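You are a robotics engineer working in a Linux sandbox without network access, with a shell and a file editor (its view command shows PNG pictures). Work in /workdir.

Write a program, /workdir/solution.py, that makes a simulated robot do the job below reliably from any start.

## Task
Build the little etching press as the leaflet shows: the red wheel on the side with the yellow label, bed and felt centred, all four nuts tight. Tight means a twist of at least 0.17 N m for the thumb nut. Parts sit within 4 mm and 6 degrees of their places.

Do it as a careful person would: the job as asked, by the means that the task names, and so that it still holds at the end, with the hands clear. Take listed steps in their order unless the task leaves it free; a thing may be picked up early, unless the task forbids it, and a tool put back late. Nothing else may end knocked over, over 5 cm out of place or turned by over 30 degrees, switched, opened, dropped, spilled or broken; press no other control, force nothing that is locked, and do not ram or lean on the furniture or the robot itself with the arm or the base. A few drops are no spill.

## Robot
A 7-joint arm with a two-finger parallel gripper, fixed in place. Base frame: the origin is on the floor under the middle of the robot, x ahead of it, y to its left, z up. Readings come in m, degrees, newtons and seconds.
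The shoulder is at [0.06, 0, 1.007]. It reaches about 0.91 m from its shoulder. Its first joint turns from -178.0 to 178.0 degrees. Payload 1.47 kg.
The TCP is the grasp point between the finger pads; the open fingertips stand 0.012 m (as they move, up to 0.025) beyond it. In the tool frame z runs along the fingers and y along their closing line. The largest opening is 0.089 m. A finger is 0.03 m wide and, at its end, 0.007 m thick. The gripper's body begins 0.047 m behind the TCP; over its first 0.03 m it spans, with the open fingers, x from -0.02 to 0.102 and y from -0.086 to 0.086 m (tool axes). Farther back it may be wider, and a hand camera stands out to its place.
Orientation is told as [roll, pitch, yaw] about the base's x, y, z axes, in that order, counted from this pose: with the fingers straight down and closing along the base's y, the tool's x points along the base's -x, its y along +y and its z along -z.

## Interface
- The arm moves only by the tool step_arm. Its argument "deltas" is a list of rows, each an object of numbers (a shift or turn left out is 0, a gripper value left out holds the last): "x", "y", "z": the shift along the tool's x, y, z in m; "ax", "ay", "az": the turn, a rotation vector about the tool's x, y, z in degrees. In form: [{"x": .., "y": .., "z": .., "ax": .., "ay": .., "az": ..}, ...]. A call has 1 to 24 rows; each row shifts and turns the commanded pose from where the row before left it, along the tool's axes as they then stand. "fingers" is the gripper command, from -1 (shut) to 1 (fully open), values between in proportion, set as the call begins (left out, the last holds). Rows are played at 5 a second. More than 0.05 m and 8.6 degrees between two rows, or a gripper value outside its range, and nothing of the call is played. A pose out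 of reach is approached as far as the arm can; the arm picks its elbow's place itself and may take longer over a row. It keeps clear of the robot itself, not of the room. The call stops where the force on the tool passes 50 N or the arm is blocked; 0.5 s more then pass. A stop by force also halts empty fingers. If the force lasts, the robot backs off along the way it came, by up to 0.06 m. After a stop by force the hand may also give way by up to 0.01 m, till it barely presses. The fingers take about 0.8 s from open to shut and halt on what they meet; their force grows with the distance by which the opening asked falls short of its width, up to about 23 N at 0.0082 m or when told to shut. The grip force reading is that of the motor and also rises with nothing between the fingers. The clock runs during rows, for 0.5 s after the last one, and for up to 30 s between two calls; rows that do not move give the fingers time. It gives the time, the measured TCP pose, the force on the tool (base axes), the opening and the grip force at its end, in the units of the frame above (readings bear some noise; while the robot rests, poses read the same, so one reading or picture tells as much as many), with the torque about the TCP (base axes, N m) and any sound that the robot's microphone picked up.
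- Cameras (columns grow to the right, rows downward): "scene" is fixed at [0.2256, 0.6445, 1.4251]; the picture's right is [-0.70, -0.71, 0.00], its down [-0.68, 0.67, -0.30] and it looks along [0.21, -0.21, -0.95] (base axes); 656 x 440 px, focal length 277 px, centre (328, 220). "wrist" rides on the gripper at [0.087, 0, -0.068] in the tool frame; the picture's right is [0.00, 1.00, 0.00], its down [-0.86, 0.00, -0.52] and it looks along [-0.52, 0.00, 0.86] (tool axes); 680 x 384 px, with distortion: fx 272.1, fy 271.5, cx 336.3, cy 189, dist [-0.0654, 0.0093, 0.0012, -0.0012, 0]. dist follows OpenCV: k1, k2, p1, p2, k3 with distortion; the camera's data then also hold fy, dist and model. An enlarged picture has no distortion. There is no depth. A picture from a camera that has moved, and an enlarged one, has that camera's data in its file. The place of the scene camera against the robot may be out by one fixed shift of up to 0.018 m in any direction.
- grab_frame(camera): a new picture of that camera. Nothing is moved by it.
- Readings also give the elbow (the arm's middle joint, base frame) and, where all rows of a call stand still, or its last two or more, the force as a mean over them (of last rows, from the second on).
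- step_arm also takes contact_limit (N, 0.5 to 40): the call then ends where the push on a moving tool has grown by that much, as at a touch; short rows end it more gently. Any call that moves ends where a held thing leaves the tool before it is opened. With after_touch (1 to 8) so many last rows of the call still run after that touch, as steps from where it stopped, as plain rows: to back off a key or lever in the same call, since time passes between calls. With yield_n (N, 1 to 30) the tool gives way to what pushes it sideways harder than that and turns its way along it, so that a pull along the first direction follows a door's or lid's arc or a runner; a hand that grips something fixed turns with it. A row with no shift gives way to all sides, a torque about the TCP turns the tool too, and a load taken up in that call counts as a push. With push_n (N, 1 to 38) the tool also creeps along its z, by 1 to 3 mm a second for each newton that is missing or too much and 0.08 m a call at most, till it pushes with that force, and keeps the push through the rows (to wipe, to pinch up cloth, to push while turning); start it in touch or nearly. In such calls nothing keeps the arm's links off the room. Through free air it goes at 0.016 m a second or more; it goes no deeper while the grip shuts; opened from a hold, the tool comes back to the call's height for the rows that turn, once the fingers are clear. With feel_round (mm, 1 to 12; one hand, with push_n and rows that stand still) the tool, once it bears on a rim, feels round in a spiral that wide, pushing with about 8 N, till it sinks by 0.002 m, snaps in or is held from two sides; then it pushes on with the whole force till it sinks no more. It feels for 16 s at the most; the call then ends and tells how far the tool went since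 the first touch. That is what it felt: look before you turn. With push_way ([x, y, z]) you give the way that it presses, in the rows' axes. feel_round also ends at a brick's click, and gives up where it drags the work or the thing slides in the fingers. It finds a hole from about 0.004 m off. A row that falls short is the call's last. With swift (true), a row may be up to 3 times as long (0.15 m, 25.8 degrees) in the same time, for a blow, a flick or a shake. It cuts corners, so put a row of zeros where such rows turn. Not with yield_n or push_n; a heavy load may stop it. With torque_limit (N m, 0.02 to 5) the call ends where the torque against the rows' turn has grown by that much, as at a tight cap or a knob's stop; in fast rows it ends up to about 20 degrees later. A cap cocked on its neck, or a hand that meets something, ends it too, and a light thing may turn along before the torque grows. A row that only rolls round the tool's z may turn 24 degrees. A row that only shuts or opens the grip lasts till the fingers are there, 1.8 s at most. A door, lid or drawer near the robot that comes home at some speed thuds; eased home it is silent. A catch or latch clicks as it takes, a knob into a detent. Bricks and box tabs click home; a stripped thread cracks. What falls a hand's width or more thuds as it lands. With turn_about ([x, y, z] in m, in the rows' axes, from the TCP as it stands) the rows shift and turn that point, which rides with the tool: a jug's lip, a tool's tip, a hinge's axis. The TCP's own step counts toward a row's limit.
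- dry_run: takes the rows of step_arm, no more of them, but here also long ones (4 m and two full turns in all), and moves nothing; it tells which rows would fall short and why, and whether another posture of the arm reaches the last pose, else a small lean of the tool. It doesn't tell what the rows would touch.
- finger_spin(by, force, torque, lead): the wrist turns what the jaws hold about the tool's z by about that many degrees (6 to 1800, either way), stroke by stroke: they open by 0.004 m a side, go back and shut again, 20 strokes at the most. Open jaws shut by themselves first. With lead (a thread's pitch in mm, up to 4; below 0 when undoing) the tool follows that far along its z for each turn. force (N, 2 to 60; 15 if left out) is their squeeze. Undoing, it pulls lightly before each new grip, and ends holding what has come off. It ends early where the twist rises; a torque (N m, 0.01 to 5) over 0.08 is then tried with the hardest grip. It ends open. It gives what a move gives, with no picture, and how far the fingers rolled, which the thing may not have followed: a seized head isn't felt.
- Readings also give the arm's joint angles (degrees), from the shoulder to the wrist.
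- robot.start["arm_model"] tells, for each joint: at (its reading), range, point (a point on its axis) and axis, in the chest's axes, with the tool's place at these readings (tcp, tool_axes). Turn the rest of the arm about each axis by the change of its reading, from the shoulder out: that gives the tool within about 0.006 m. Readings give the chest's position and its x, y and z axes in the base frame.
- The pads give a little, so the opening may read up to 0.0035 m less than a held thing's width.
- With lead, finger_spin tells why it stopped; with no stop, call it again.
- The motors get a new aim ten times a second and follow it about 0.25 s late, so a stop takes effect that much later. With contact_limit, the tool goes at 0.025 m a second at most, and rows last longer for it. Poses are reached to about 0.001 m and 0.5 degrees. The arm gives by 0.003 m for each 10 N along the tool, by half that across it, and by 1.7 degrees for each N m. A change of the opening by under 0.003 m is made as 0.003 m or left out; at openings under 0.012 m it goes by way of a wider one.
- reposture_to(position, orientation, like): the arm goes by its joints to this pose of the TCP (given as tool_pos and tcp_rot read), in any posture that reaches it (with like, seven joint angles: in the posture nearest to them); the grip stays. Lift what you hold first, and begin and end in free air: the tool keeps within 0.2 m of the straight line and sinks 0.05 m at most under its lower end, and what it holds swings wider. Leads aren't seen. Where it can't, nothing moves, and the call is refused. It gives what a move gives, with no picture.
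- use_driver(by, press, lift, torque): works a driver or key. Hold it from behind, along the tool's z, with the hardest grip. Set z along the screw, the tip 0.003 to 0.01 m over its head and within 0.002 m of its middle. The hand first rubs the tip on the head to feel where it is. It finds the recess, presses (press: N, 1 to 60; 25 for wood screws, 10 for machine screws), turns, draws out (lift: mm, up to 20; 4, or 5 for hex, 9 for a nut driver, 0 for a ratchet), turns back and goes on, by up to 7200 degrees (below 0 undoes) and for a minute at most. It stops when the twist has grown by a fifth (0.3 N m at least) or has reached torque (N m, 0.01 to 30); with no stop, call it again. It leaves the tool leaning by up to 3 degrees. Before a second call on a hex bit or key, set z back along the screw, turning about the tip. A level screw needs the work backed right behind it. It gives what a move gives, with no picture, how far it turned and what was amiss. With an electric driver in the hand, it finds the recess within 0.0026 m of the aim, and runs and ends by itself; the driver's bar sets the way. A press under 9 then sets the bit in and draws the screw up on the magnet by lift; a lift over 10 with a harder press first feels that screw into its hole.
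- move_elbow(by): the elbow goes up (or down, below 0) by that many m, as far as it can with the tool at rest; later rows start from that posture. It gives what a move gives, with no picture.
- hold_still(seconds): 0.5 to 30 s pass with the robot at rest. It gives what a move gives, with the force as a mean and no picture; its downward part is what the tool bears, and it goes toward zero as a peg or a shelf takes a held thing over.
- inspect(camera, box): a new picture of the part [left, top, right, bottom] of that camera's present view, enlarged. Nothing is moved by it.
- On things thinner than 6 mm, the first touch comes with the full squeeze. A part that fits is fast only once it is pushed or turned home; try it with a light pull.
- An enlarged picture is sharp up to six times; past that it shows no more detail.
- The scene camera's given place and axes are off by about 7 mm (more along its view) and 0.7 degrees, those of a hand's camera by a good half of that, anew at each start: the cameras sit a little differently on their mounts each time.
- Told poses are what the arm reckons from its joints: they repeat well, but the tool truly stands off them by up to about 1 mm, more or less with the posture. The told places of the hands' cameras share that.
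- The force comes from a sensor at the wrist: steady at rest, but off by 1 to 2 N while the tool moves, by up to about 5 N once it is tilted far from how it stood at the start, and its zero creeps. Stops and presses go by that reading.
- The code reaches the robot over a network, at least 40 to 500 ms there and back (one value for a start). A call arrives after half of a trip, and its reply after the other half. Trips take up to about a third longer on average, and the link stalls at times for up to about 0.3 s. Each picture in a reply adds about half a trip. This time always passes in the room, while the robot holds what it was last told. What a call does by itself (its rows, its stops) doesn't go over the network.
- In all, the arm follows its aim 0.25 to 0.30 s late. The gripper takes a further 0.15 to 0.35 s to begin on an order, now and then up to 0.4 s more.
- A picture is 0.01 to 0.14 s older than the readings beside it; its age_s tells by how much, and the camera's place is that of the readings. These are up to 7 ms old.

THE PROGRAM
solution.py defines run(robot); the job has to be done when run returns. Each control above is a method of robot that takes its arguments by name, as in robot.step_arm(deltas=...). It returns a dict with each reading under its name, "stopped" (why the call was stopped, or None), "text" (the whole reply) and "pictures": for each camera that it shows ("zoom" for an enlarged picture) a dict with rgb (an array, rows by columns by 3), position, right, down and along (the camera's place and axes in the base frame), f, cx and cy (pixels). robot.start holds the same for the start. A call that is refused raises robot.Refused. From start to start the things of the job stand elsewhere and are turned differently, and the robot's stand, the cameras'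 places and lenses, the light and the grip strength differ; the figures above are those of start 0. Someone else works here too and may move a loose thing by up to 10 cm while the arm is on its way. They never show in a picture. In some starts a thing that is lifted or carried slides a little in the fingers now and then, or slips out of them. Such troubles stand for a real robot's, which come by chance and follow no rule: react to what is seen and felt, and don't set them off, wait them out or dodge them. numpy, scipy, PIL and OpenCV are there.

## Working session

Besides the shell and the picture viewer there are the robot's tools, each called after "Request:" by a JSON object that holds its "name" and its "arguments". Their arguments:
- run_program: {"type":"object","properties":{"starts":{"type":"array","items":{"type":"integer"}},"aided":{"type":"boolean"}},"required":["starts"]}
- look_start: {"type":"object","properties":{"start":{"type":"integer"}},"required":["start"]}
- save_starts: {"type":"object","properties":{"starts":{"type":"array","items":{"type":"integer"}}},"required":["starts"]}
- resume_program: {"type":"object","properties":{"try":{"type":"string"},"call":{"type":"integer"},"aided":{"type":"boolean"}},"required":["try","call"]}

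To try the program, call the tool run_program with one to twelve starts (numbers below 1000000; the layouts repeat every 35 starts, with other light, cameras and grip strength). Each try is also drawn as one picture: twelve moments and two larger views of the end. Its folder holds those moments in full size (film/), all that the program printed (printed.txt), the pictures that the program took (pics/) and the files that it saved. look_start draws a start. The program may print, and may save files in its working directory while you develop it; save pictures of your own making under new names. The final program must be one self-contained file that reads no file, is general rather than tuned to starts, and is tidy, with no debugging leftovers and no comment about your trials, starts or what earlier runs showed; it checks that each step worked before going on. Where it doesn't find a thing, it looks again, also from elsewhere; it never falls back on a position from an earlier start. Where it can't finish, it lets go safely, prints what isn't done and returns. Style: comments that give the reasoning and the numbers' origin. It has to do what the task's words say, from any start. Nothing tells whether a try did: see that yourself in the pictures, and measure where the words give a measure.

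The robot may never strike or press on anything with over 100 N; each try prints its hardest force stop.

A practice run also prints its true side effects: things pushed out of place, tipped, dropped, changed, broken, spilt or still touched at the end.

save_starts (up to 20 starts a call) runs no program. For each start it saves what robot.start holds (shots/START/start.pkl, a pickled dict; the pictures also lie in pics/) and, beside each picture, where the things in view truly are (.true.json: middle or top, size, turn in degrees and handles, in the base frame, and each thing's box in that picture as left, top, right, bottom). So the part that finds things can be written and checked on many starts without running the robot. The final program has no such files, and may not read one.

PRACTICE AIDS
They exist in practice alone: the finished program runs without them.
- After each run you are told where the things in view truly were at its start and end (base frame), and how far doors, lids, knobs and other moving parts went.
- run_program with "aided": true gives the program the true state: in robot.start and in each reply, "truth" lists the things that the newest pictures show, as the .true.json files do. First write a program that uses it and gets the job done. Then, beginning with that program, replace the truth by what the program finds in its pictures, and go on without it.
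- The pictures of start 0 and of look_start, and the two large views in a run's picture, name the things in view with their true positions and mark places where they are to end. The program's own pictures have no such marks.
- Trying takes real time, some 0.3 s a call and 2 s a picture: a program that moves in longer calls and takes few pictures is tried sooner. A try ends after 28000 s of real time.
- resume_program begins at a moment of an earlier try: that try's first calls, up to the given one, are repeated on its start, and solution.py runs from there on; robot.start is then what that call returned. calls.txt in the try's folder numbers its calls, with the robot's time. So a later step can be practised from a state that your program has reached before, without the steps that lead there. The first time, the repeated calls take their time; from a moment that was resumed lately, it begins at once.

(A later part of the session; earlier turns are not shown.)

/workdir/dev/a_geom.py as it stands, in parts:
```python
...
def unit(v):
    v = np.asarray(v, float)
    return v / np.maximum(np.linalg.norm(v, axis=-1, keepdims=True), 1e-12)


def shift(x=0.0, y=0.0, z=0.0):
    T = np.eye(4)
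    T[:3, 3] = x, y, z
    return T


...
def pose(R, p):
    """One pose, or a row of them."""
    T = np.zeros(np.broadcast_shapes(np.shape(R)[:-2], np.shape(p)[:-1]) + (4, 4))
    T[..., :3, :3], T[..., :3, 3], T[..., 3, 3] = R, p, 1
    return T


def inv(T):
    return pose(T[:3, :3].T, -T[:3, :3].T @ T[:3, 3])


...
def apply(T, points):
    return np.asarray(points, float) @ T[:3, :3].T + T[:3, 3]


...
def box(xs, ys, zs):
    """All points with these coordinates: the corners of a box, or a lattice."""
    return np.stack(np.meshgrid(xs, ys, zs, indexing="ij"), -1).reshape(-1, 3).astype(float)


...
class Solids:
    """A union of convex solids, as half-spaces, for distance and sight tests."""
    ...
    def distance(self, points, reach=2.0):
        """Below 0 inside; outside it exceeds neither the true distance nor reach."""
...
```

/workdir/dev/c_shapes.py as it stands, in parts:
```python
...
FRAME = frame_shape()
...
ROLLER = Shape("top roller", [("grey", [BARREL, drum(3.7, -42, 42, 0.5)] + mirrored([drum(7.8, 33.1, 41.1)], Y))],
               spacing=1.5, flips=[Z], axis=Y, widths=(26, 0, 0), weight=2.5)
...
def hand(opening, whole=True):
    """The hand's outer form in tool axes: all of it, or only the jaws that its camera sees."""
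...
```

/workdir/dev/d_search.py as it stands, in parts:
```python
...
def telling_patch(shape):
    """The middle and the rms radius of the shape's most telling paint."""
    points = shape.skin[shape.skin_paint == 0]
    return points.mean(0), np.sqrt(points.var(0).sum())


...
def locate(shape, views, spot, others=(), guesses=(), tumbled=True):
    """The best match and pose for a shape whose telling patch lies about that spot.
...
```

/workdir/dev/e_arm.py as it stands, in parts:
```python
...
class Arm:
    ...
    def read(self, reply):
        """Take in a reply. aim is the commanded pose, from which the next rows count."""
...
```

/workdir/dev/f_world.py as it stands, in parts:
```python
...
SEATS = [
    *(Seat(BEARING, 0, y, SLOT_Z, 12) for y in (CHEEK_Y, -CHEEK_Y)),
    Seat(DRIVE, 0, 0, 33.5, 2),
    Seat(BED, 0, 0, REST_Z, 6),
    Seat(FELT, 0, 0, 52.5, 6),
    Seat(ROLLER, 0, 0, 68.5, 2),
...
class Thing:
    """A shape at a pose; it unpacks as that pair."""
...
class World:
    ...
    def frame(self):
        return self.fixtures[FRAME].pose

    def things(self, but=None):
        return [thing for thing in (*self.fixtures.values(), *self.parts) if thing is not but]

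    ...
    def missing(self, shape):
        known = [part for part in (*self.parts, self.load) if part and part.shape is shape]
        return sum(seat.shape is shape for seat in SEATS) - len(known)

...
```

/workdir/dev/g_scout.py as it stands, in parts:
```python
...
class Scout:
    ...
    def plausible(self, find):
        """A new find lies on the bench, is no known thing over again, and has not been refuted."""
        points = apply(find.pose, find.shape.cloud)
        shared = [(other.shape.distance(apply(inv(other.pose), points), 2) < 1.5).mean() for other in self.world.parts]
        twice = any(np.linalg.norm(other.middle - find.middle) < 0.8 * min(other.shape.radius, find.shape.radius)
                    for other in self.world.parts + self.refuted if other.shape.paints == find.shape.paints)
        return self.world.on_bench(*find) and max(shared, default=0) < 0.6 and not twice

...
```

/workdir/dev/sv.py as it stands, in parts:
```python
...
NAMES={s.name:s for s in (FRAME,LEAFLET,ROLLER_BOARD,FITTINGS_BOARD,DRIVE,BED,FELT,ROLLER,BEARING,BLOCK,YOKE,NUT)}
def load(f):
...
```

View /workdir/m.png

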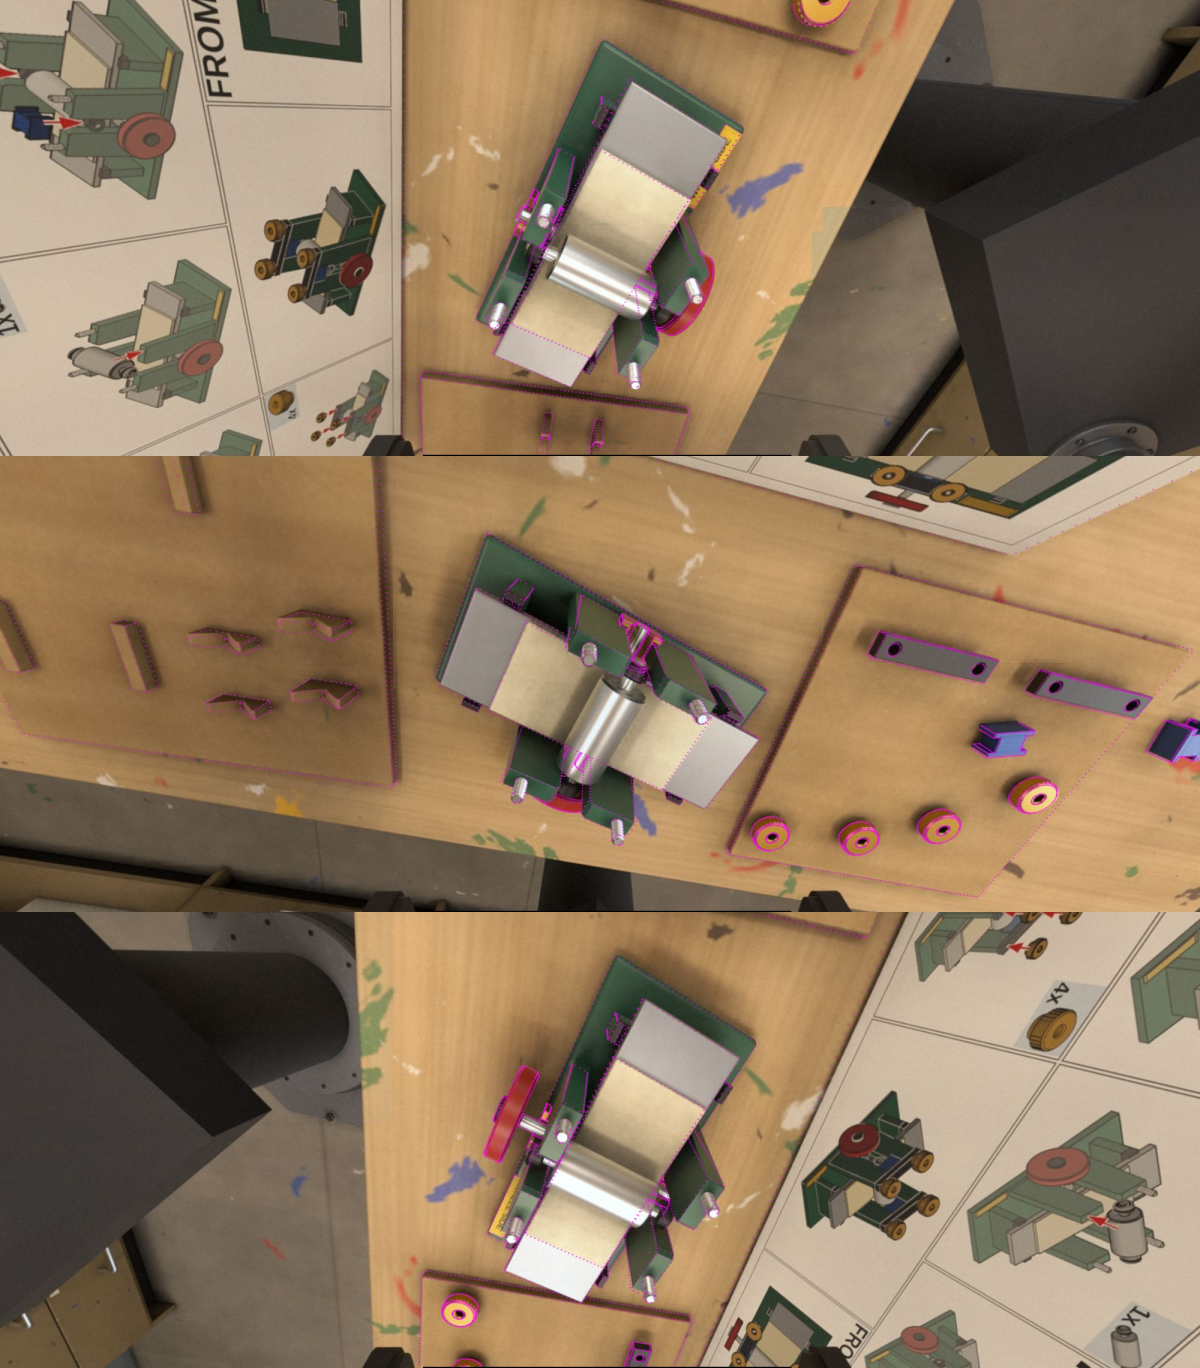

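View /workdir/m1.png

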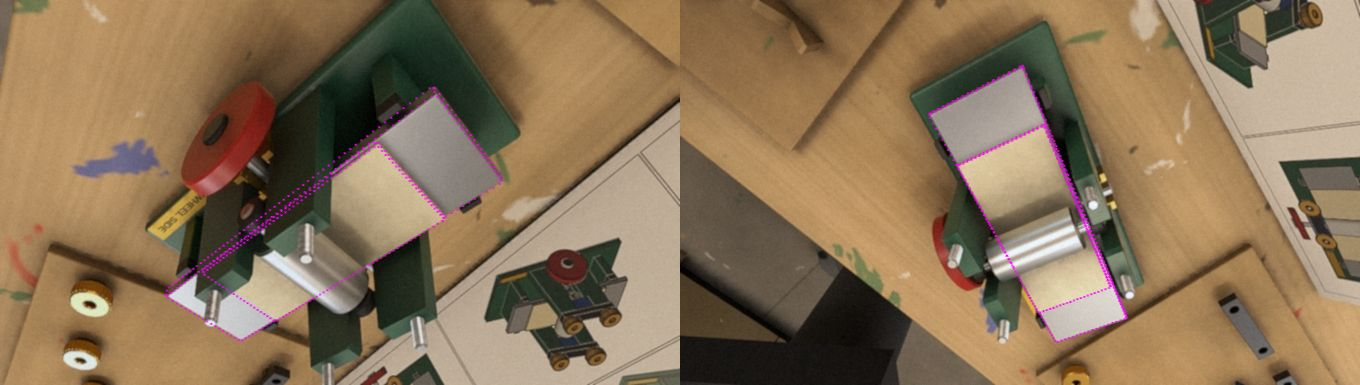

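```bash
cd /workdir; cat > dev/t33.py <<'E'
exec(open('/workdir/dev/sv.py').read())
np.set_printoptions(suppress=True,precision=1,linewidth=200)
for f in sorted(glob.glob(sys.argv[1])):
    D,V,b=load(f); w=b.world; shape=NAMES[sys.argv[2]]
    if not w.missing(shape): continue
    tr=[1000*np.array(t['centre']) for t in D['truth'] if shape.name.split()[-1] in t['name'] and (shape is not ROLLER or 'top' in t['name'])]
    out=f[5:]+' true '+str([apply(inv(w.frame),t) for t in tr])
    for seat in SEATS:
        if seat.shape is shape and not any(p.seat is seat for p in w.parts):
            T=w.frame@seat.pose; t=time.time()
            s,U=locate(shape,V,apply(T,telling_patch(shape)[0]),w.things(),[T])
            out+=' | %.0fs %.2f %s %s'%(time.time()-t,s,apply(inv(w.frame)@U,shape.middle),b.scout.plausible(Thing(shape,U,s)))
    print(out,flush=True)
E
python3 dev/t33.py 'runs/021_start50/d0[45]*update.pkl' 'top roller' & python3 dev/t33.py 'runs/021_start47/d0[34]*update.pkl' 'top roller' > /tmp/47.txt; wait; cat /tmp/47.txt;  python3 dev/t33.py 'runs/021_start3[68]/d0[23]*update.pkl' 'top roller'
```

```text
021_start50/d040_update.pkl true [array([-0.6, -4.2, 68.5])] | 3s 0.52 [-0.5 -4.3 68.3] False
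021_start50/d043_update.pkl true [array([-0.7, -3.6, 68.5])] | 3s 0.44 [-0.3 -4.5 68.4] False
021_start50/d045_update.pkl true [array([-0.5, -3.4, 68.6])] | 4s 0.48 [-0.3 -3.5 69.2] False
021_start50/d047_update.pkl true [array([-0.5, -4.2, 68.6])] | 3s 0.52 [-0.6 -4.2 68.3] False
021_start50/d050_update.pkl true [array([-0.5, -3.7, 68.6])] | 4s 0.44 [-0.2 -4.1 68.9] False
021_start50/d052_update.pkl true [array([-0.8, -3.5, 68.6])] | 3s 0.43 [-0.5 -4.2 68.8] False
021_start50/d054_update.pkl true [array([-0.3, -4.2, 68.5])] | 3s 0.51 [-0.6 -4.5 68.8] False
021_start50/d057_update.pkl true [array([-0.8, -3.5, 68.5])] | 3s 0.39 [-0.7 -4.3 68.9] False
021_start50/d059_update.pkl true [array([-0.5, -3.4, 68.4])] | 3s 0.40 [-0.2 -4.3 68.8] False
021_start47/d033_update.pkl true [array([ 9.5, -3.1, 68.5])] | 4s 0.50 [10.3 -4.6 67.9] False
021_start47/d036_update.pkl true [array([ 9.4, -3.4, 68.5])] | 3s 0.49 [10.2 -4.6 68. ] False
021_start47/d039_update.pkl true [array([ 9.3, -3.7, 68.5])] | 4s 0.41 [ 9.8 -4.2 68.7] False
021_start47/d041_update.pkl true [array([ 9.3, -3.7, 68.5])] | 4s 0.37 [ 9.7 -4.3 69.2] False
021_start47/d043_update.pkl true [array([ 9.4, -3.3, 68.5])] | 3s 0.54 [10.2 -4.6 68.5] False
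021_start47/d046_update.pkl true [array([ 9.3, -3.5, 68.5])] | 4s 0.42 [ 9.9 -4.4 68.8] False
021_start47/d048_update.pkl true [array([ 9.7, -3.5, 68.4])] | 3s 0.43 [ 9.9 -4.3 68.9] False
021_start36/d024_update.pkl true [array([ 4.5,  3. , 84.5])] | 3s 0.60 [ 4.1  3.3 85. ] True
021_start38/d032_update.pkl true [array([ 2.6,  5.6, 84.2])] | 3s 0.66 [ 1.7  5.6 84.8] True
```

```bash
cd /workdir; sed -n 18,120p runs/021_start53/log.txt | cut -c1-230
```

```text
    60     survey thumb nut 0.56 [403. 224. 756.] up [0. 0. 1.]
    60     survey thumb nut 0.53 [537. 142. 748.] up [0.01 0.01 1.  ]
    60     missing [] pic 2
    60 == seat 0 bearing 1 cpu 92
   105   examine bearing 0.68 moved [ 1.   1.2 -0.2] F[-21.9 199.5   6.8] up[ 0. -0.  1.] yaw -7.8 err [-0.1 -0.4 -0.3] true tilt 0 yaw -139.0 frame [0. 0. 0.] 0.00 pic 3
   105   plan bearing 2 c3.9 w17 tip[-0.   0.   8.3] lean 0 0 lift 12
   128   grip 17.2 off [-0.33  0.52 -0.52] F [0.1 0.1 0.7] j [ 47.5  19.5   2.1 125.7  -1.4  34.8  10. ]
   134   INJECT drop bearing F[ -6.1  36.1 121.4] up[ 0. -0.  1.] yaw -0.0
   136 MISHAP in advance : injected slip
   154     update bearing 0.51 [199. 455. 758.] up [-0. -0. -1.]
   154     missing [] pic 5
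   154 == seat 0 bearing 2 cpu 104
   173   examine bearing 0.53 moved [-0.2 -0.1 -0.3] F[26.9 10.7 24.9] up[-0.  0. -1.] yaw 11.3 err [-0.7 -0.9  0. ] true tilt 180 yaw -120.0 frame [ 0.06  0.1  -0.12] -0.09 pic 6
   173   plan bearing 2 None
   173   clear away bearing
   173   plan bearing 60 None
   173   plan bearing 60 None
   173   plan bearing 60 None
   173   plan bearing 240 None
   173   plan bearing 240 c8.3 w24 tip[0.  0.4 5.3] lean 8 60 lift 4
   211      play 1.5 stopped in row 7: the force on the tool changed by as much a F [-0.4  0.2  0.8] M [-0.03 -0.05 -0.01] F[27.6  6.1 49.5] up[-0.03  0.13 -0.99] yaw -78.8
   211 MISHAP in grip : the fingers met something beside the bearing
   240     missing [] pic 8
   240 == seat 0 bearing 3 cpu 130
   253   examine bearing 0.60 moved [-0.2 -0.2 -0.1] F[27.  10.8 25.1] up[-0.  0. -1.] yaw -168.4 err [-1.  -1.1 -0. ] true tilt 180 yaw -120.0 frame [ 0.23 -0.02 -0.15] -0.13 pic 9
   253   plan bearing 2 None
   253   clear away bearing
   253   plan bearing 60 None
   253   plan bearing 60 None
   253   plan bearing 60 None
   253   plan bearing 240 None
   253   plan bearing 240 c10.6 w24 tip[ 0.  -0.4  5.3] lean 7 60 lift 4
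   291      play 1.5 stopped in row 5: the force on the tool changed by as much a F [-0.4 -1.   1. ] M [ 0.08 -0.04  0.01] F[27.6  6.5 49.8] up[-0.03  0.13 -0.99] yaw -78.5
   291 MISHAP in grip : the fingers met something beside the bearing
   320     missing [] pic 11
   320 == seat 0 bearing 4 cpu 154
   333   examine bearing 0.76 moved [ 0.9  1.1 -0.1] F[  2.1 248.9   7.4] up[ 0. -0.  1.] yaw -7.4 err [-0.3  0.3 -0.1] true tilt 0 yaw -139.0 frame [0. 0. 0.] 0.00 pic 12
   333   plan bearing 2 c3.9 w17 tip[-0.   0.   8.3] lean 0 0 lift 12
   351   grip 16.8 off [ 0.13  0.11 -0.14] F [ 0.  -0.3  0.2] j [ 42.3  16.5   1.1 130.4  -0.3  33.2   2.4]
   358   in hand [-0.    0.03  0.49] [ 0.09 -0.14  0.02] 0.76 err [-0.5 -0.9 -0.7] true tilt 0 yaw -131.0 goal [-0.62  0.43  0.  ] pic 13
   364      play 1.5 stopped in row 9: the force on the tool changed by as much a F [ 0.  -0.6  0.1] M [-0.01  0.05 -0.02] F[-0.4 37.  88.1] up[-0.  0.  1.] yaw 0.0
   365      play None  F [-0.5 -0.6  0.1] M [ 0.02  0.03 -0.01] F[-0.5 37.  88.1] up[ 0. -0.  1.] yaw 0.0
   366      play None  F [ 0.  -0.2 -0.1] M [0.02 0.01 0.  ] F[-0.6 37.3 86.6] up[ 0. -0.  1.] yaw 0.0
   368      play None  F [ 0.1 -0.4  0.1] M [0.05 0.02 0.  ] F[-0.5 37.2 85.4] up[ 0. -0.  1.] yaw 0.0
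   377      play 1.5  F [-0.1 -0.2  0. ] M [ 0.03 -0.02  0.01] F[-0.7 37.7 33.5] up[ 0. -0.  1.] yaw 0.0
   377   lowered, left -0.1
   384 == seat 0 bearing 5 cpu 160
   396   examine bearing 0.73 moved [ 0.3 -0.1 -0.3] F[-0.1 37.2 21.2] up[ 0. -0.  1.] yaw -179.8 err [-1.  -0.9  0. ] true tilt 0 yaw -131.0 frame [-0.12  0.15 -0.05] -0.08 pic 14
   396 == seat 1 bearing 1 cpu 162
   408   examine bearing 0.54 moved [0.1 0.2 0.1] F[27.1 10.7 25.3] up[-0.  0. -1.] yaw -168.4 err [-0.8 -0.9  0.1] true tilt 180 yaw -120.0 frame [ 0.05  0.05 -0.07] 0.01 pic 15
   408   plan bearing 2 None
   408   clear away bearing
   408   plan bearing 60 None
   408   plan bearing 60 None
   408   plan bearing 60 None
   408   plan bearing 240 c12.6 w24 tip[ 0.  -0.4  5.3] lean 7 60 lift 4
   438      play 1.5 stopped in row 7: the force on the tool changed by as much a F [ 0.2 -0.5  0.4] M [ 0.04 -0.01  0.  ] F[27.3  6.4 49.6] up[-0.03  0.12 -0.99] yaw -78.2
   438 MISHAP in grip : the fingers met something beside the bearing
   467     missing [] pic 17
   467 == seat 1 bearing 2 cpu 178
   480   examine bearing 0.67 moved [ 0.1 -0.3 -0.4] F[27.1 10.8 25.1] up[-0.  0. -1.] yaw -168.5 err [-0.7 -1.2 -0.3] true tilt 180 yaw -120.0 frame [ 0.07  0.3  -0.11] -0.09 pic 18
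   480   plan bearing 2 None
   480   clear away bearing
   480   plan bearing 60 None
   480   plan bearing 60 None
   480   plan bearing 60 None
   480   plan bearing 240 c14.6 w24 tip[0.  2.1 5. ] lean 8 60 lift 4
   513   grip 24.2 off [-0.44  0.62 -0.64] F [-0.2 -0.2  0.2] j [ 51.4  21.1  24.3 124.1 -24.   41.  -56.9]
   526   in hand [-0.02  0.02 -0.33] [-0.04 -0.22  0.01] 0.85 err [-0.2 -0.1  0.1] true tilt 112 yaw -120.0 goal [0. 0. 0.] pic 19
   530      play 1.5  F [ 1.1 -0.6  0.7] M [-0.03 -0.03  0.  ] F[ -7.7 260.6  28.2] up[ 0.18 -0.91 -0.38] yaw -168.8
   530   lowered, left 0.3
   538 == seat 1 bearing 3 cpu 194
   552   examine bearing 0.74 moved [ 3.2 -2.2 -3.8] F[ -7.6 265.2  16.2] up[ 0.19 -0.98 -0.  ] yaw 11.1 err [-0.5  0.2  0.3] true tilt 90 yaw -120.0 frame [0. 0. 0.] 0.00 pic 20
   552 MISHAP in advance : what was taken for the bearing may be something else
   571     missing ['bearing'] pic 22
   571 == seat 1 bearing 4 cpu 217
   571 MISHAP in advance : a bearing is missing
   611     missing ['bearing'] pic 24
   611 == seat 1 bearing 5 cpu 253
   611 MISHAP in advance : a bearing is missing
   658     update bearing 0.34 [385. 351. 791.] up [-0.64 -0.76  0.11]
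   658     missing [] pic 26
   658 == seat 1 bearing 6 cpu 266
   683 MISHAP in examine : the bearing is not where it was
   702     missing ['bearing'] pic 28
   702 == seat 1 bearing 7 cpu 295
   702 MISHAP in advance : a bearing is missing
   749     missing ['bearing'] pic 30
   749 == seat 1 bearing 8 cpu 340
   749 MISHAP in advance : a bearing is missing
   796     update bearing 0.42 [131. 450. 749.] up [ 0.75 -0.66  0.  ]
   796     missing [] pic 32
   796 == seat 1 bearing 9 cpu 373
   836 MISHAP in examine : the bearing is not where it was
   869     update bearing 0.34 [141. 462. 758.] up [ 0.75 -0.66 -0.  ]
   869     missing [] pic 34
   869 == seat 1 bearing 10 cpu 406
   912 MISHAP in examine : the bearing is not where it was
   935     missing ['bearing'] pic 36
   935 == seat 1 bearing 11 cpu 437
   935 MISHAP in advance : a bearing is missing
   986     update bearing 0.35 [334. 323. 775.] up [0.95 0.32 0.04]
   986     missing [] pic 38
```

```bash
cd /workdir; cat > /tmp/a.py <<'E'
exec(open('/workdir/dev/sv.py').read())
np.set_printoptions(suppress=True,precision=1,linewidth=200)
def mkT(p,up,yaw):
    z=unit(np.array(up,float)); x=np.array([np.cos(np.radians(yaw)),np.sin(np.radians(yaw)),0]); x[2]=-(x[:2]@z[:2])/z[2]; x=unit(x)
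    return pose(np.array([x,np.cross(z,x),z]).T,p)
for T in (mkT([27.6,6.1,49.5],[-0.03,0.13,-0.99],-78.8),mkT([27.3,6.4,49.6],[-0.03,0.12,-0.99],-78.2)):
  for dz in (0,-4.5):
    H=hand(31); U=T@shift(z=-dz)
    print(dz,[round(float(Solids([s]).distance(apply(inv(U),FRAME.cloud),30).min()),1) for s in H.each])
    P=apply(inv(U),FRAME.cloud); d=H.distance(P,30); i=np.argsort(d)[:3]; print(P[i],FRAME.cloud[i],d[i])
    print('studs',apply(inv(U),box((-27,27),(-37,37),[109])))
E
python3 /tmp/a.py; grep -n "" runs/021_start53/calls.txt | sed -n 60,75p | cut -c1-200; ls runs/021_start53/film
```

```text
0 [9.9, 9.5, 16.3, 1.5, 5.8, 5.1, 0.9, 5.6, 2.6, 13.8, 30.0, 22.5, 17.3, 21.8]
[[  8.5 -32.7   1.8]
 [ 21.5  57.4 -46.6]
 [  5.6 -33.2   2.1]] [[ 61.2   4.5  46.5]
 [-23.1 -32.   93. ]
 [ 61.2   7.5  46.5]] [0.9 1.5 1.5]
studs [[ 23.4  62.2 -62.9]
 [-48.5  47.8 -53.3]
 [ 33.8   9.2 -64.6]
 [-38.1  -5.2 -54.9]]
-4.5 [9.3, 8.6, 15.4, 1.9, 5.1, 4.6, 0.5, 4.9, 2.6, 9.6, 30.0, 22.1, 13.1, 17.3]
[[  8.5 -32.7  -2.7]
 [  5.6 -33.2  -2.4]
 [  2.7 -33.8  -2. ]] [[61.2  4.5 46.5]
 [61.2  7.5 46.5]
 [61.2 10.4 46.5]] [0.5 0.7 1.4]
studs [[ 23.4  62.2 -67.4]
 [-48.5  47.8 -57.8]
 [ 33.8   9.2 -69.1]
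 [-38.1  -5.2 -59.4]]
0 [9.9, 9.4, 16.2, 1.7, 5.6, 4.8, 1.1, 5.0, 2.7, 14.2, 30.0, 22.2, 17.3, 21.5]
[[  9.1 -32.8   1.8]
 [  6.2 -33.4   2.2]
 [ 21.7  57.5 -46.2]] [[ 61.2   4.5  46.5]
 [ 61.2   7.5  46.5]
 [-23.1 -32.   93. ]] [1.1 1.7 1.7]
studs [[ 23.8  62.3 -62.5]
 [-48.1  47.2 -53.6]
 [ 34.7   9.5 -64.2]
 [-37.1  -5.7 -55.3]]
-4.5 [9.4, 8.8, 15.4, 1.9, 4.9, 4.3, 0.9, 4.4, 2.7, 10.0, 30.0, 21.5, 13.2, 17.0]
[[  6.2 -33.4  -2.3]
 [  9.1 -32.8  -2.7]
 [  3.3 -34.   -2. ]] [[61.2  7.5 46.5]
 [61.2  4.5 46.5]
 [61.2 10.4 46.5]] [0.9 1.1 1.6]
studs [[ 23.8  62.3 -67. ]
 [-48.1  47.2 -58.1]
 [ 34.7   9.5 -68.7]
 [-37.1  -5.7 -59.8]]
60:60 119.9 s inspect
61:61 120.9 s step_arm
62:62 123.8 s step_arm
63:63 126.1 s step_arm
64:64 127.8 s step_arm
65:65 129.5 s step_arm
66:66 134.2 s step_arm
67:67 136.1 s step_arm
68:68 138.3 s step_arm
69:69 142.0 s step_arm
70:70 142.2 s inspect
71:71 142.5 s inspect
72:72 142.8 s inspect
73:73 143.0 s inspect
74:74 143.3 s inspect
75:75 143.6 s inspect
00_0s.png
01_28s.png
02_55s.png
03_120s.png
04_154s.png
05_224s.png
06_293s.png
07_364s.png
08_455s.png
09_595s.png
10_784s.png
11_1015s.png
```

```bash
cd /workdir; cat dev/e_arm.py; cat dev/t19.py
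```

```text
# ---------------------------------------------------------------------------
# The arm
# ---------------------------------------------------------------------------
DOWN = np.diag([-1.0, 1.0, -1.0])  # the tool's axes at tcp_rot = 0
WIDE = 89  # the jaws' largest opening


class Mishap(Exception):
    """Something near spot is not as it was thought to be: look again before going on."""

    def __init__(self, what, spot=None):
        super().__init__(what)
        self.spot = spot


class Arm:
    """The robot's controls in poses and mm, and a model of what the arm reaches."""

    def __init__(self, robot):
        self.robot = robot
        start, model = robot.start, robot.start["arm_model"]
        chest = pose(np.array(start["chest axes"]).T, 1000 * np.array(start["chest position"]))
        self.rest = np.radians(model["at"])
        self.pivots = apply(chest, 1000 * np.array(model["point"]))
        self.axes = unit(model["axis"]) @ chest[:3, :3].T
        self.rest_tool = chest @ pose(np.array(model["tool_axes"]).T, 1000 * np.array(model["tcp"]))
        self.shoulder = self.pivots[1]
        self.aim = np.eye(4)
        self.read(start)
        wrist = start["pictures"]["wrist"]
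        self.lens = wrist["f"], np.array([wrist["cx"], wrist["cy"]]), np.array(wrist["rgb"].shape[1::-1])
        self.mount, self.wood = np.eye(4), WOOD
        self.camera, self.pictures = inv(self.tool) @ View(wrist, self.mount, self.wood).told, 1

    def call(self, control, **arguments):
        try:
            return getattr(self.robot, control)(**arguments)
        except self.robot.Refused as refusal:
            self.aim = self.tool
            raise Mishap(f"{control} was refused ({refusal})", self.tool[:3, 3]) from None

    def read(self, reply):
        """Take in a reply. aim is the commanded pose, from which the next rows count."""
        R = Rotation.from_euler("xyz", reply["tcp_rot"], degrees=True).as_matrix()
        self.tool = pose(R @ DOWN, 1000 * np.array(reply["tool_pos"]))
        self.opening = 1000 * reply["grip_width"]
        self.force, self.moment = np.array(reply["force"]), np.array(reply["moment"])
        self.joints = np.array(reply["joint angles"])
        self.stopped = reply.get("stopped") or ""
        # Readings are noisier than the sum of the rows, but a stop voids that sum.
        distance, degrees = gap(self.aim, self.tool)
        self.aim = blend(self.aim, self.tool, 1 if self.stopped or distance > 3 or degrees > 1.5 else 0.2)

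    def forward(self, joints):
        """The tool's poses, and their Jacobians, for rows of joint angles (rad)."""
        T, axes, pivots = np.tile(np.eye(4), (len(joints), 1, 1)), [], []
        for axis, pivot, change in zip(self.axes, self.pivots, (joints - self.rest).T):
            axes.append(T[:, :3, :3] @ axis)
            pivots.append(T[:, :3, :3] @ pivot + T[:, :3, 3])
            R = Rotation.from_rotvec(change[:, None] * axis).as_matrix()
            T = T @ pose(R, pivot - R @ pivot)
        T = T @ self.rest_tool
        return T, np.concatenate([np.cross(axes, T[:, :3, 3] - pivots), axes], 2).transpose(1, 2, 0)

    def solve(self, tools):
        """Joint angles (degrees) for a row of poses, with the elbow up; nan where out of reach."""
        x, z, out = tools[:, :3, 0], tools[:, :3, 2], tools[:, :3, 3] - self.shoulder
        level = x + x[:, 2:] / (1 - z[:, 2:]) * (z - Z)  # the tool's x, once its z is turned straight down
        joints = np.tile(np.radians([0.0, 10, 0, 100, 0, 75, 0]), (len(tools), 1))
        joints[:, 0] = np.arctan2(out[:, 1], out[:, 0])
        joints[:, 6] = joints[:, 0] - np.arctan2(level[:, 1], level[:, 0])
        # A radian counts like 300 mm, about the length of the hand.
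        # The third joint, which swings the elbow out, is made dear to use.
        weight, cost = np.repeat([1 / 300, 1], 3), 1e-3 * np.diag([1, 1, 30, 1, 1, 1, 1])
        todo = np.arange(len(tools))
        for _ in range(14):
            if not len(todo):
                break
            now, J = self.forward(joints[todo])
            twist = np.cross(now[:, :3, :3], tools[todo, :3, :3], axis=1).sum(2) / 2
            miss = weight * np.c_[tools[todo, :3, 3] - now[:, :3, 3], twist]
            Jt = J.transpose(0, 2, 1) * weight
            step = np.linalg.solve(Jt @ Jt.transpose(0, 2, 1) + cost, Jt @ miss[..., None])[..., 0]
            joints[todo] += step / np.maximum(1, np.abs(step).max(1, keepdims=True) / 0.6)
            todo = todo[np.abs(miss).max(1) > 1e-3]
        joints[todo] = np.nan
        return wrap(np.degrees(joints))

    def strain(self, tools):
        """For a row of poses: 0 where easy, 1 at the edge of what is used, inf beyond."""
        q = self.solve(tools).T
        # The arm is straight at an elbow angle of 24 degrees; near that, and near
        # the end of a joint's range, it swings its elbow about or falls short.
        share = np.max([(abs(q[0]) - 150) / 20, (75 - q[3]) / 35, (q[3] - 140) / 22, (abs(q[4]) - 40) / 40,
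                        (20 - q[5]) / 50, (q[5] - 125) / 30, (abs(q[6]) - 120) / 42], 0)
        return np.where(share <= 1, np.maximum(share, 0), np.inf)

    def play(self, poses, stride=40, settle=1, **options):
        """Move through the poses in straight lines, stride mm a row. False if the move was stopped.

        Rows stay a little under the robot's limits of 50 mm and 8.6 degrees.
        """
        aims = [self.aim]
        for goal in poses:
            begin, (distance, degrees) = aims[-1], gap(aims[-1], goal)
            count = int(max(distance / stride, degrees / 8)) + 1
            aims += [blend(begin, goal, (k + 1) / count) for k in range(count)]
        aims = aims[1:] + aims[-1:] * settle
        for first in range(0, len(aims), 24):
            rows = []
            for aim in aims[first:first + 24]:
                # An arm that has fallen behind catches up row by row. And since the robot
                # rounds each row to 0.1 mm, what is lost is carried over to the next.
                distance, degrees = gap(self.aim, aim)
                step = inv(self.aim) @ blend(self.aim, aim, 1 / max(1, distance / 49, degrees / 8.4))
                mm, degrees = step[:3, 3].round(1), rotvec(step).round(1)
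                self.aim = self.aim @ nudged(np.eye(4), np.r_[mm, np.radians(degrees)])
                rows.append(dict(zip(("x", "y", "z", "ax", "ay", "az"), map(float, (*mm / 1000, *degrees)))))
            self.read(self.call("step_arm", deltas=rows, **options))
            if self.stopped:
                return False
        return True

    def swing(self, goal):
        """Poses on the straight line from here to the goal, turned as the joints would turn the hand."""
        end = self.solve(goal[None])[0]
        end = np.where(np.isnan(end), self.joints, end)
        count = int(max(np.abs(end - self.joints).max() / 8, gap(self.aim, goal)[0] / 35)) + 2
        path = self.forward(np.radians(np.linspace(self.joints, end, count)))[0]
        path[:, :3, 3] = np.linspace(self.aim[:3, 3], goal[:3, 3], count)
        path[0], path[-1] = self.aim, goal
        return path

    def fingers(self, opening):
        """Drive the fingers to an opening in mm, and wait till they are there."""
        self.play([], settle=3, fingers=float(np.clip(opening / 44.4 - 1, -1, 1)))

    def pause(self):
        """Let the arm come to rest, so that the force reads true."""
        self.read(self.call("hold_still", seconds=0.5))

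    def raise_elbow(self):
        """Bring the elbow back up if it has swung out to the side, where it might sweep the leaflet over."""
        if abs(np.prod(np.sin(np.radians(self.joints[1:3])))) > 0.6:
            self.read(self.call("move_elbow", by=0.3))

    def spin(self, **options):
        self.read(self.call("finger_spin", **options))
        self.aim = self.tool

    def picture(self, pixel, zoom):
        """An enlarged wrist picture round that pixel of the whole view."""
        size = self.lens[2]
        half = size / zoom / 2
        middle = np.clip(pixel, half, size - half)
        corners = [int(round(v)) for v in (*(middle - half), *(middle + half))]
        reply = self.call("inspect", camera="wrist", box=corners)
        view = View(reply["pictures"]["zoom"], self.mount, self.wood)
        # The camera's told place is steadier than the tool's reading. So the offset
        # between the two is averaged, and the tool's pose is taken from the camera's.
        self.pictures += 1
        self.camera = blend(self.camera, inv(self.tool) @ view.told, 1 / self.pictures)
        view.tool, view.opening = view.told @ inv(self.camera), self.opening
        view.blockers = [(hand(round(self.opening), False), view.tool)]
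        return view

    def picture_of(self, points, room=1.25):
        """The most enlarged picture (6 times at most) that holds all the points."""
        f, centre, size = self.lens
        local = apply(inv(self.tool @ self.camera @ self.mount), points)
        flat = local[:, :2] / np.maximum(local[:, 2:], 1e-3)
        barrel = 1 - 0.06 * np.minimum((flat ** 2).sum(1, keepdims=True), 2)  # the lens's k1
        pixels = np.clip(centre + f * flat * barrel, 0, size)
        low, high = pixels.min(0), pixels.max(0)
        return self.picture((low + high) / 2, np.clip(np.min(size / (room * (high - low) + 1)), 1, 6))

    def panorama(self):
        """One sharp picture of all that lies beyond the open fingertips, from six enlarged ones."""
        f, centre, size = 780.0, np.array([1000.0, 550.0]), (2000, 760)
        canvas, gains = np.zeros((size[1], size[0], 3), np.float32), np.zeros(size[::-1], np.float32)
        for spot in itertools.product((0.5, 0.17, 0.83), (0.505, 0.17)):
            tile = self.picture(self.lens[2] * spot, 2.9)
            warp = np.c_[f / tile.f * np.eye(2), centre - f / tile.f * tile.centre]
            rgb = cv2.warpAffine(tile.rgb, warp, size, borderMode=cv2.BORDER_REPLICATE)
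            covered = cv2.warpAffine(np.ones_like(tile.rgb[..., 0]), warp, size) > 0
            # Each tile has its own exposure; the overlap tells by how much it differs.
            old, new = covered & (gains > 0), covered & (gains == 0)
            gain = (canvas[old].sum() + 1) / (rgb[old].sum() + 1)
            canvas[new], gains[new] = gain * rgb[new], gain
        # Away from the seams each tile gets its exposure back, so that bright places stay in range.
        canvas /= cv2.blur(np.where(gains > 0, gains, 1), (301, 301))[..., None]
        return tile.redrawn(np.uint8(np.minimum(canvas, 255)), f, centre)

    def viewpoint(self, target, distance, side, slant, lean=20):
        """The tool pose from which the camera sees target at that distance.

        side is the direction, seen from the target, in which the camera lies and
        slant the angle of the line of sight from the vertical. lean is the angle
        between that line and the fingers, 31 for the middle of the picture; less
        keeps the target farther from the fingertips.
        """
        R = (turn(Z, side) @ turn(Y, 180 + slant - lean) @ turn(Z, 180))[:3, :3]
        eye = target + distance * (turn(Z, side) @ turn(Y, slant))[:3, 2]
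        return pose(R, eye - R @ self.camera[:3, 3])
# benchmark of discover on survey dumps
exec(open('/workdir/dev/sv.py').read())
np.set_printoptions(suppress=True,precision=2,linewidth=200)
AB={DRIVE:'D',BED:'B',FELT:'F',ROLLER:'R',YOKE:'y',BLOCK:'k',BEARING:'b',NUT:'n'}
_loc=locate; ALL=[]
def locate(shape,*a,**k):
    r=_loc(shape,*a,**k); ALL.append(Thing(shape,r[1],r[0])); return r
for pat in sys.argv[1:]:
  for f in sorted(glob.glob(pat)):
    D,V,b=load(f); w=b.world; old=w.parts; w.parts=[]; w.fixtures.pop(ROLLER_BOARD,0),w.fixtures.pop(FITTINGS_BOARD,0); ALL.clear(); t=time.process_time()
    w.top=bench_top(V,w.fixtures[LEAFLET].pose,w.things())
    b.scout.discover(V)
    near=lambda p,L:any(q.shape is p.shape and np.linalg.norm(q.middle-p.middle)<8 for q in L)
    print(f[5:16],' '.join('%s%.0f%s'%(AB[p.shape],100*p.score,'' if near(p,old) else '(NEW %s)'%p.middle.round()) for p in w.parts),'| lost',[AB[p.shape] for p in old if not near(p,w.parts)],
      '| false',' '.join('%s%.0f'%(AB[p.shape],100*p.score) for p in ALL if p.score>0.28 and not any(np.linalg.norm(q.middle-p.middle)<15 for q in w.parts) and w.on_bench(*p)),'| %d locs %.0fs'%(len(ALL),time.process_time()-t),flush=True)
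    cv2.imwrite('/tmp/sv_%s.jpg'%f[5:].split('/')[0],np.vstack([overlay(v,w.things(),0.7,w.things()) for v in V]))
```

```bash
cd /workdir; grep -n -B8 -A3 "no way was found" runs/021_start36/log.txt | sed -n 1,16p | cut -c1-220; grep -n -B10 -A2 "no way was found" runs/021_start39/log.txt | sed -n 1,16p | cut -c1-220;  grep -n -B6 -A1 "no way was found" runs/021_start50/log.txt | sed -n 1,16p | cut -c1-220; ls runs/021_start36/o0[34]* runs/021_start39/o1* | tr '\n' ' '
```

```text
157-  1219   plan yoke bar 12 None
158-  1219   plan yoke bar 12 None
159-  1219   plan yoke bar 24 None
160-  1219   plan yoke bar 24 None
161-  1219   plan yoke bar 24 None
162-  1219   plan yoke bar 12 None
163-  1219   plan yoke bar 12 None
164-  1219   plan yoke bar 12 None
165:  1219 MISHAP in clear_away : no way was found to take the yoke bar
166-  1249     missing [] pic 45
167-  1262   slab bed F[-0.7 -0.  46.5] up[-0.  0.  1.] yaw -0.4 err [ 0.2  0.8 -0. ] true tilt 0 yaw 133.0
168-  1262   slab felt F[-0.3  0.8 52.5] up[0. 0. 1.] yaw -0.3 err [1.1 0.1 0.4] true tilt 0 yaw 133.0
--
175-  1284   plan yoke bar 12 None
176-  1284   plan yoke bar 12 None
177-  1284   plan yoke bar 24 None
449-  2551   clear away thumb nut
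450-  2551   plan thumb nut 60 None
451-  2551   plan thumb nut 60 None
452-  2551   plan thumb nut 60 None
453-  2551   plan thumb nut 12 None
454-  2551   plan thumb nut 12 None
455-  2551   plan thumb nut 12 None
456-  2551   plan thumb nut 60 None
457-  2551   plan thumb nut 60 None
458-  2551   plan thumb nut 60 None
459:  2551 MISHAP in clear_away : no way was found to take the thumb nut
460-  2600     missing [] pic 107
461-  2615   slab bed F[-0.5  0.2 46.5] up[0. 0. 1.] yaw -179.7 err [-0.6 -0.5 -0.3] true tilt 0 yaw -50.0
--
466-  2636   clear away thumb nut
467-  2636   plan thumb nut 60 None
108-   793   plan felt 12 None
109-   793   plan felt 12 None
110-   793   plan felt 12 None
111-   793   plan felt 12 None
112-   793   plan felt 12 None
113-   793   plan felt 12 None
114:   793 MISHAP in clear_away : no way was found to take the felt
115-   817     missing [] pic 29
--
120-   830   plan felt 12 None
121-   830   plan felt 12 None
122-   830   plan felt 12 None
123-   830   plan felt 12 None
124-   830   plan felt 12 None
125-   830   plan felt 12 None
126:   830 MISHAP in clear_away : no way was found to take the felt
runs/021_start36/o030_hand_toproller.jpg runs/021_start36/o031_ex_toproller.jpg runs/021_start36/o032_slabs.jpg runs/021_start36/o033_ex_pressureblock.jpg runs/021_start36/o034_hand_pressureblock.jpg runs/021_start36/o035_ex_pressureblock.jpg runs/021_start36/o036_ex_pressureblock.jpg runs/021_start36/o037_hand_pressureblock.jpg runs/021_start36/o038_ex_pressureblock.jpg runs/021_start36/o039_ex_yokebar.jpg runs/021_start36/o040_mishap.jpg runs/021_start36/o041_update.jpg runs/021_start36/o042_slabs.jpg runs/021_start36/o043_ex_yokebar.jpg runs/021_start36/o044_mishap.jpg runs/021_start36/o045_update.jpg runs/021_start36/o046_slabs.jpg runs/021_start36/o047_ex_yokebar.jpg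 runs/021_start36/o048_mishap.jpg runs/021_start36/o049_update.jpg runs/021_start39/o100_ex_yokebar.jpg runs/021_start39/o101_ex_thumbnut.jpg runs/021_start39/o102_mishap.jpg runs/021_start39/o103_update.jpg runs/021_start39/o104_slabs.jpg runs/021_start39/o105_ex_thumbnut.jpg runs/021_start39/o106_mishap.jpg runs/021_start39/o107_update.jpg runs/021_start39/o108_slabs.jpg runs/021_start39/o109_ex_thumbnut.jpg runs/021_start39/o110_mishap.jpg runs/021_start39/o111_update.jpg runs/021_start39/o112_slabs.jpg runs/021_start39/o113_ex_thumbnut.jpg runs/021_start39/o114_hand_thumbnut.jpg runs/021_start39/o115_ex_thumbnut.jpg runs/021_start39/o116_ex_thumbnut.jpg runs/021_start39/o117_hand_thumbnut.jpg runs/021_start39/o118_ex_thumbnut.jpg runs/021_start39/o119_ex_thumbnut.jpg runs/021_start39/o120_mishap.jpg runs/021_start39/o121_update.jpg runs/021_start39/o122_slabs.jpg runs/021_start39/o123_ex_thumbnut.jpg runs/021_start39/o124_hand_thumbnut.jpg runs/021_start39/o125_ex_thumbnut.jpg runs/021_start39/o126_ex_thumbnut.jpg runs/021_start39/o127_mishap.jpg runs/021_start39/o128_update.jpg runs/021_start39/o129_slabs.jpg runs/021_start39/o130_ex_thumbnut.jpg runs/021_start39/o131_mishap.jpg runs/021_start39/o132_update.jpg runs/021_start39/o133_mishap.jpg runs/021_start39/o134_update.jpg runs/021_start39/o135_slabs.jpg 
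```

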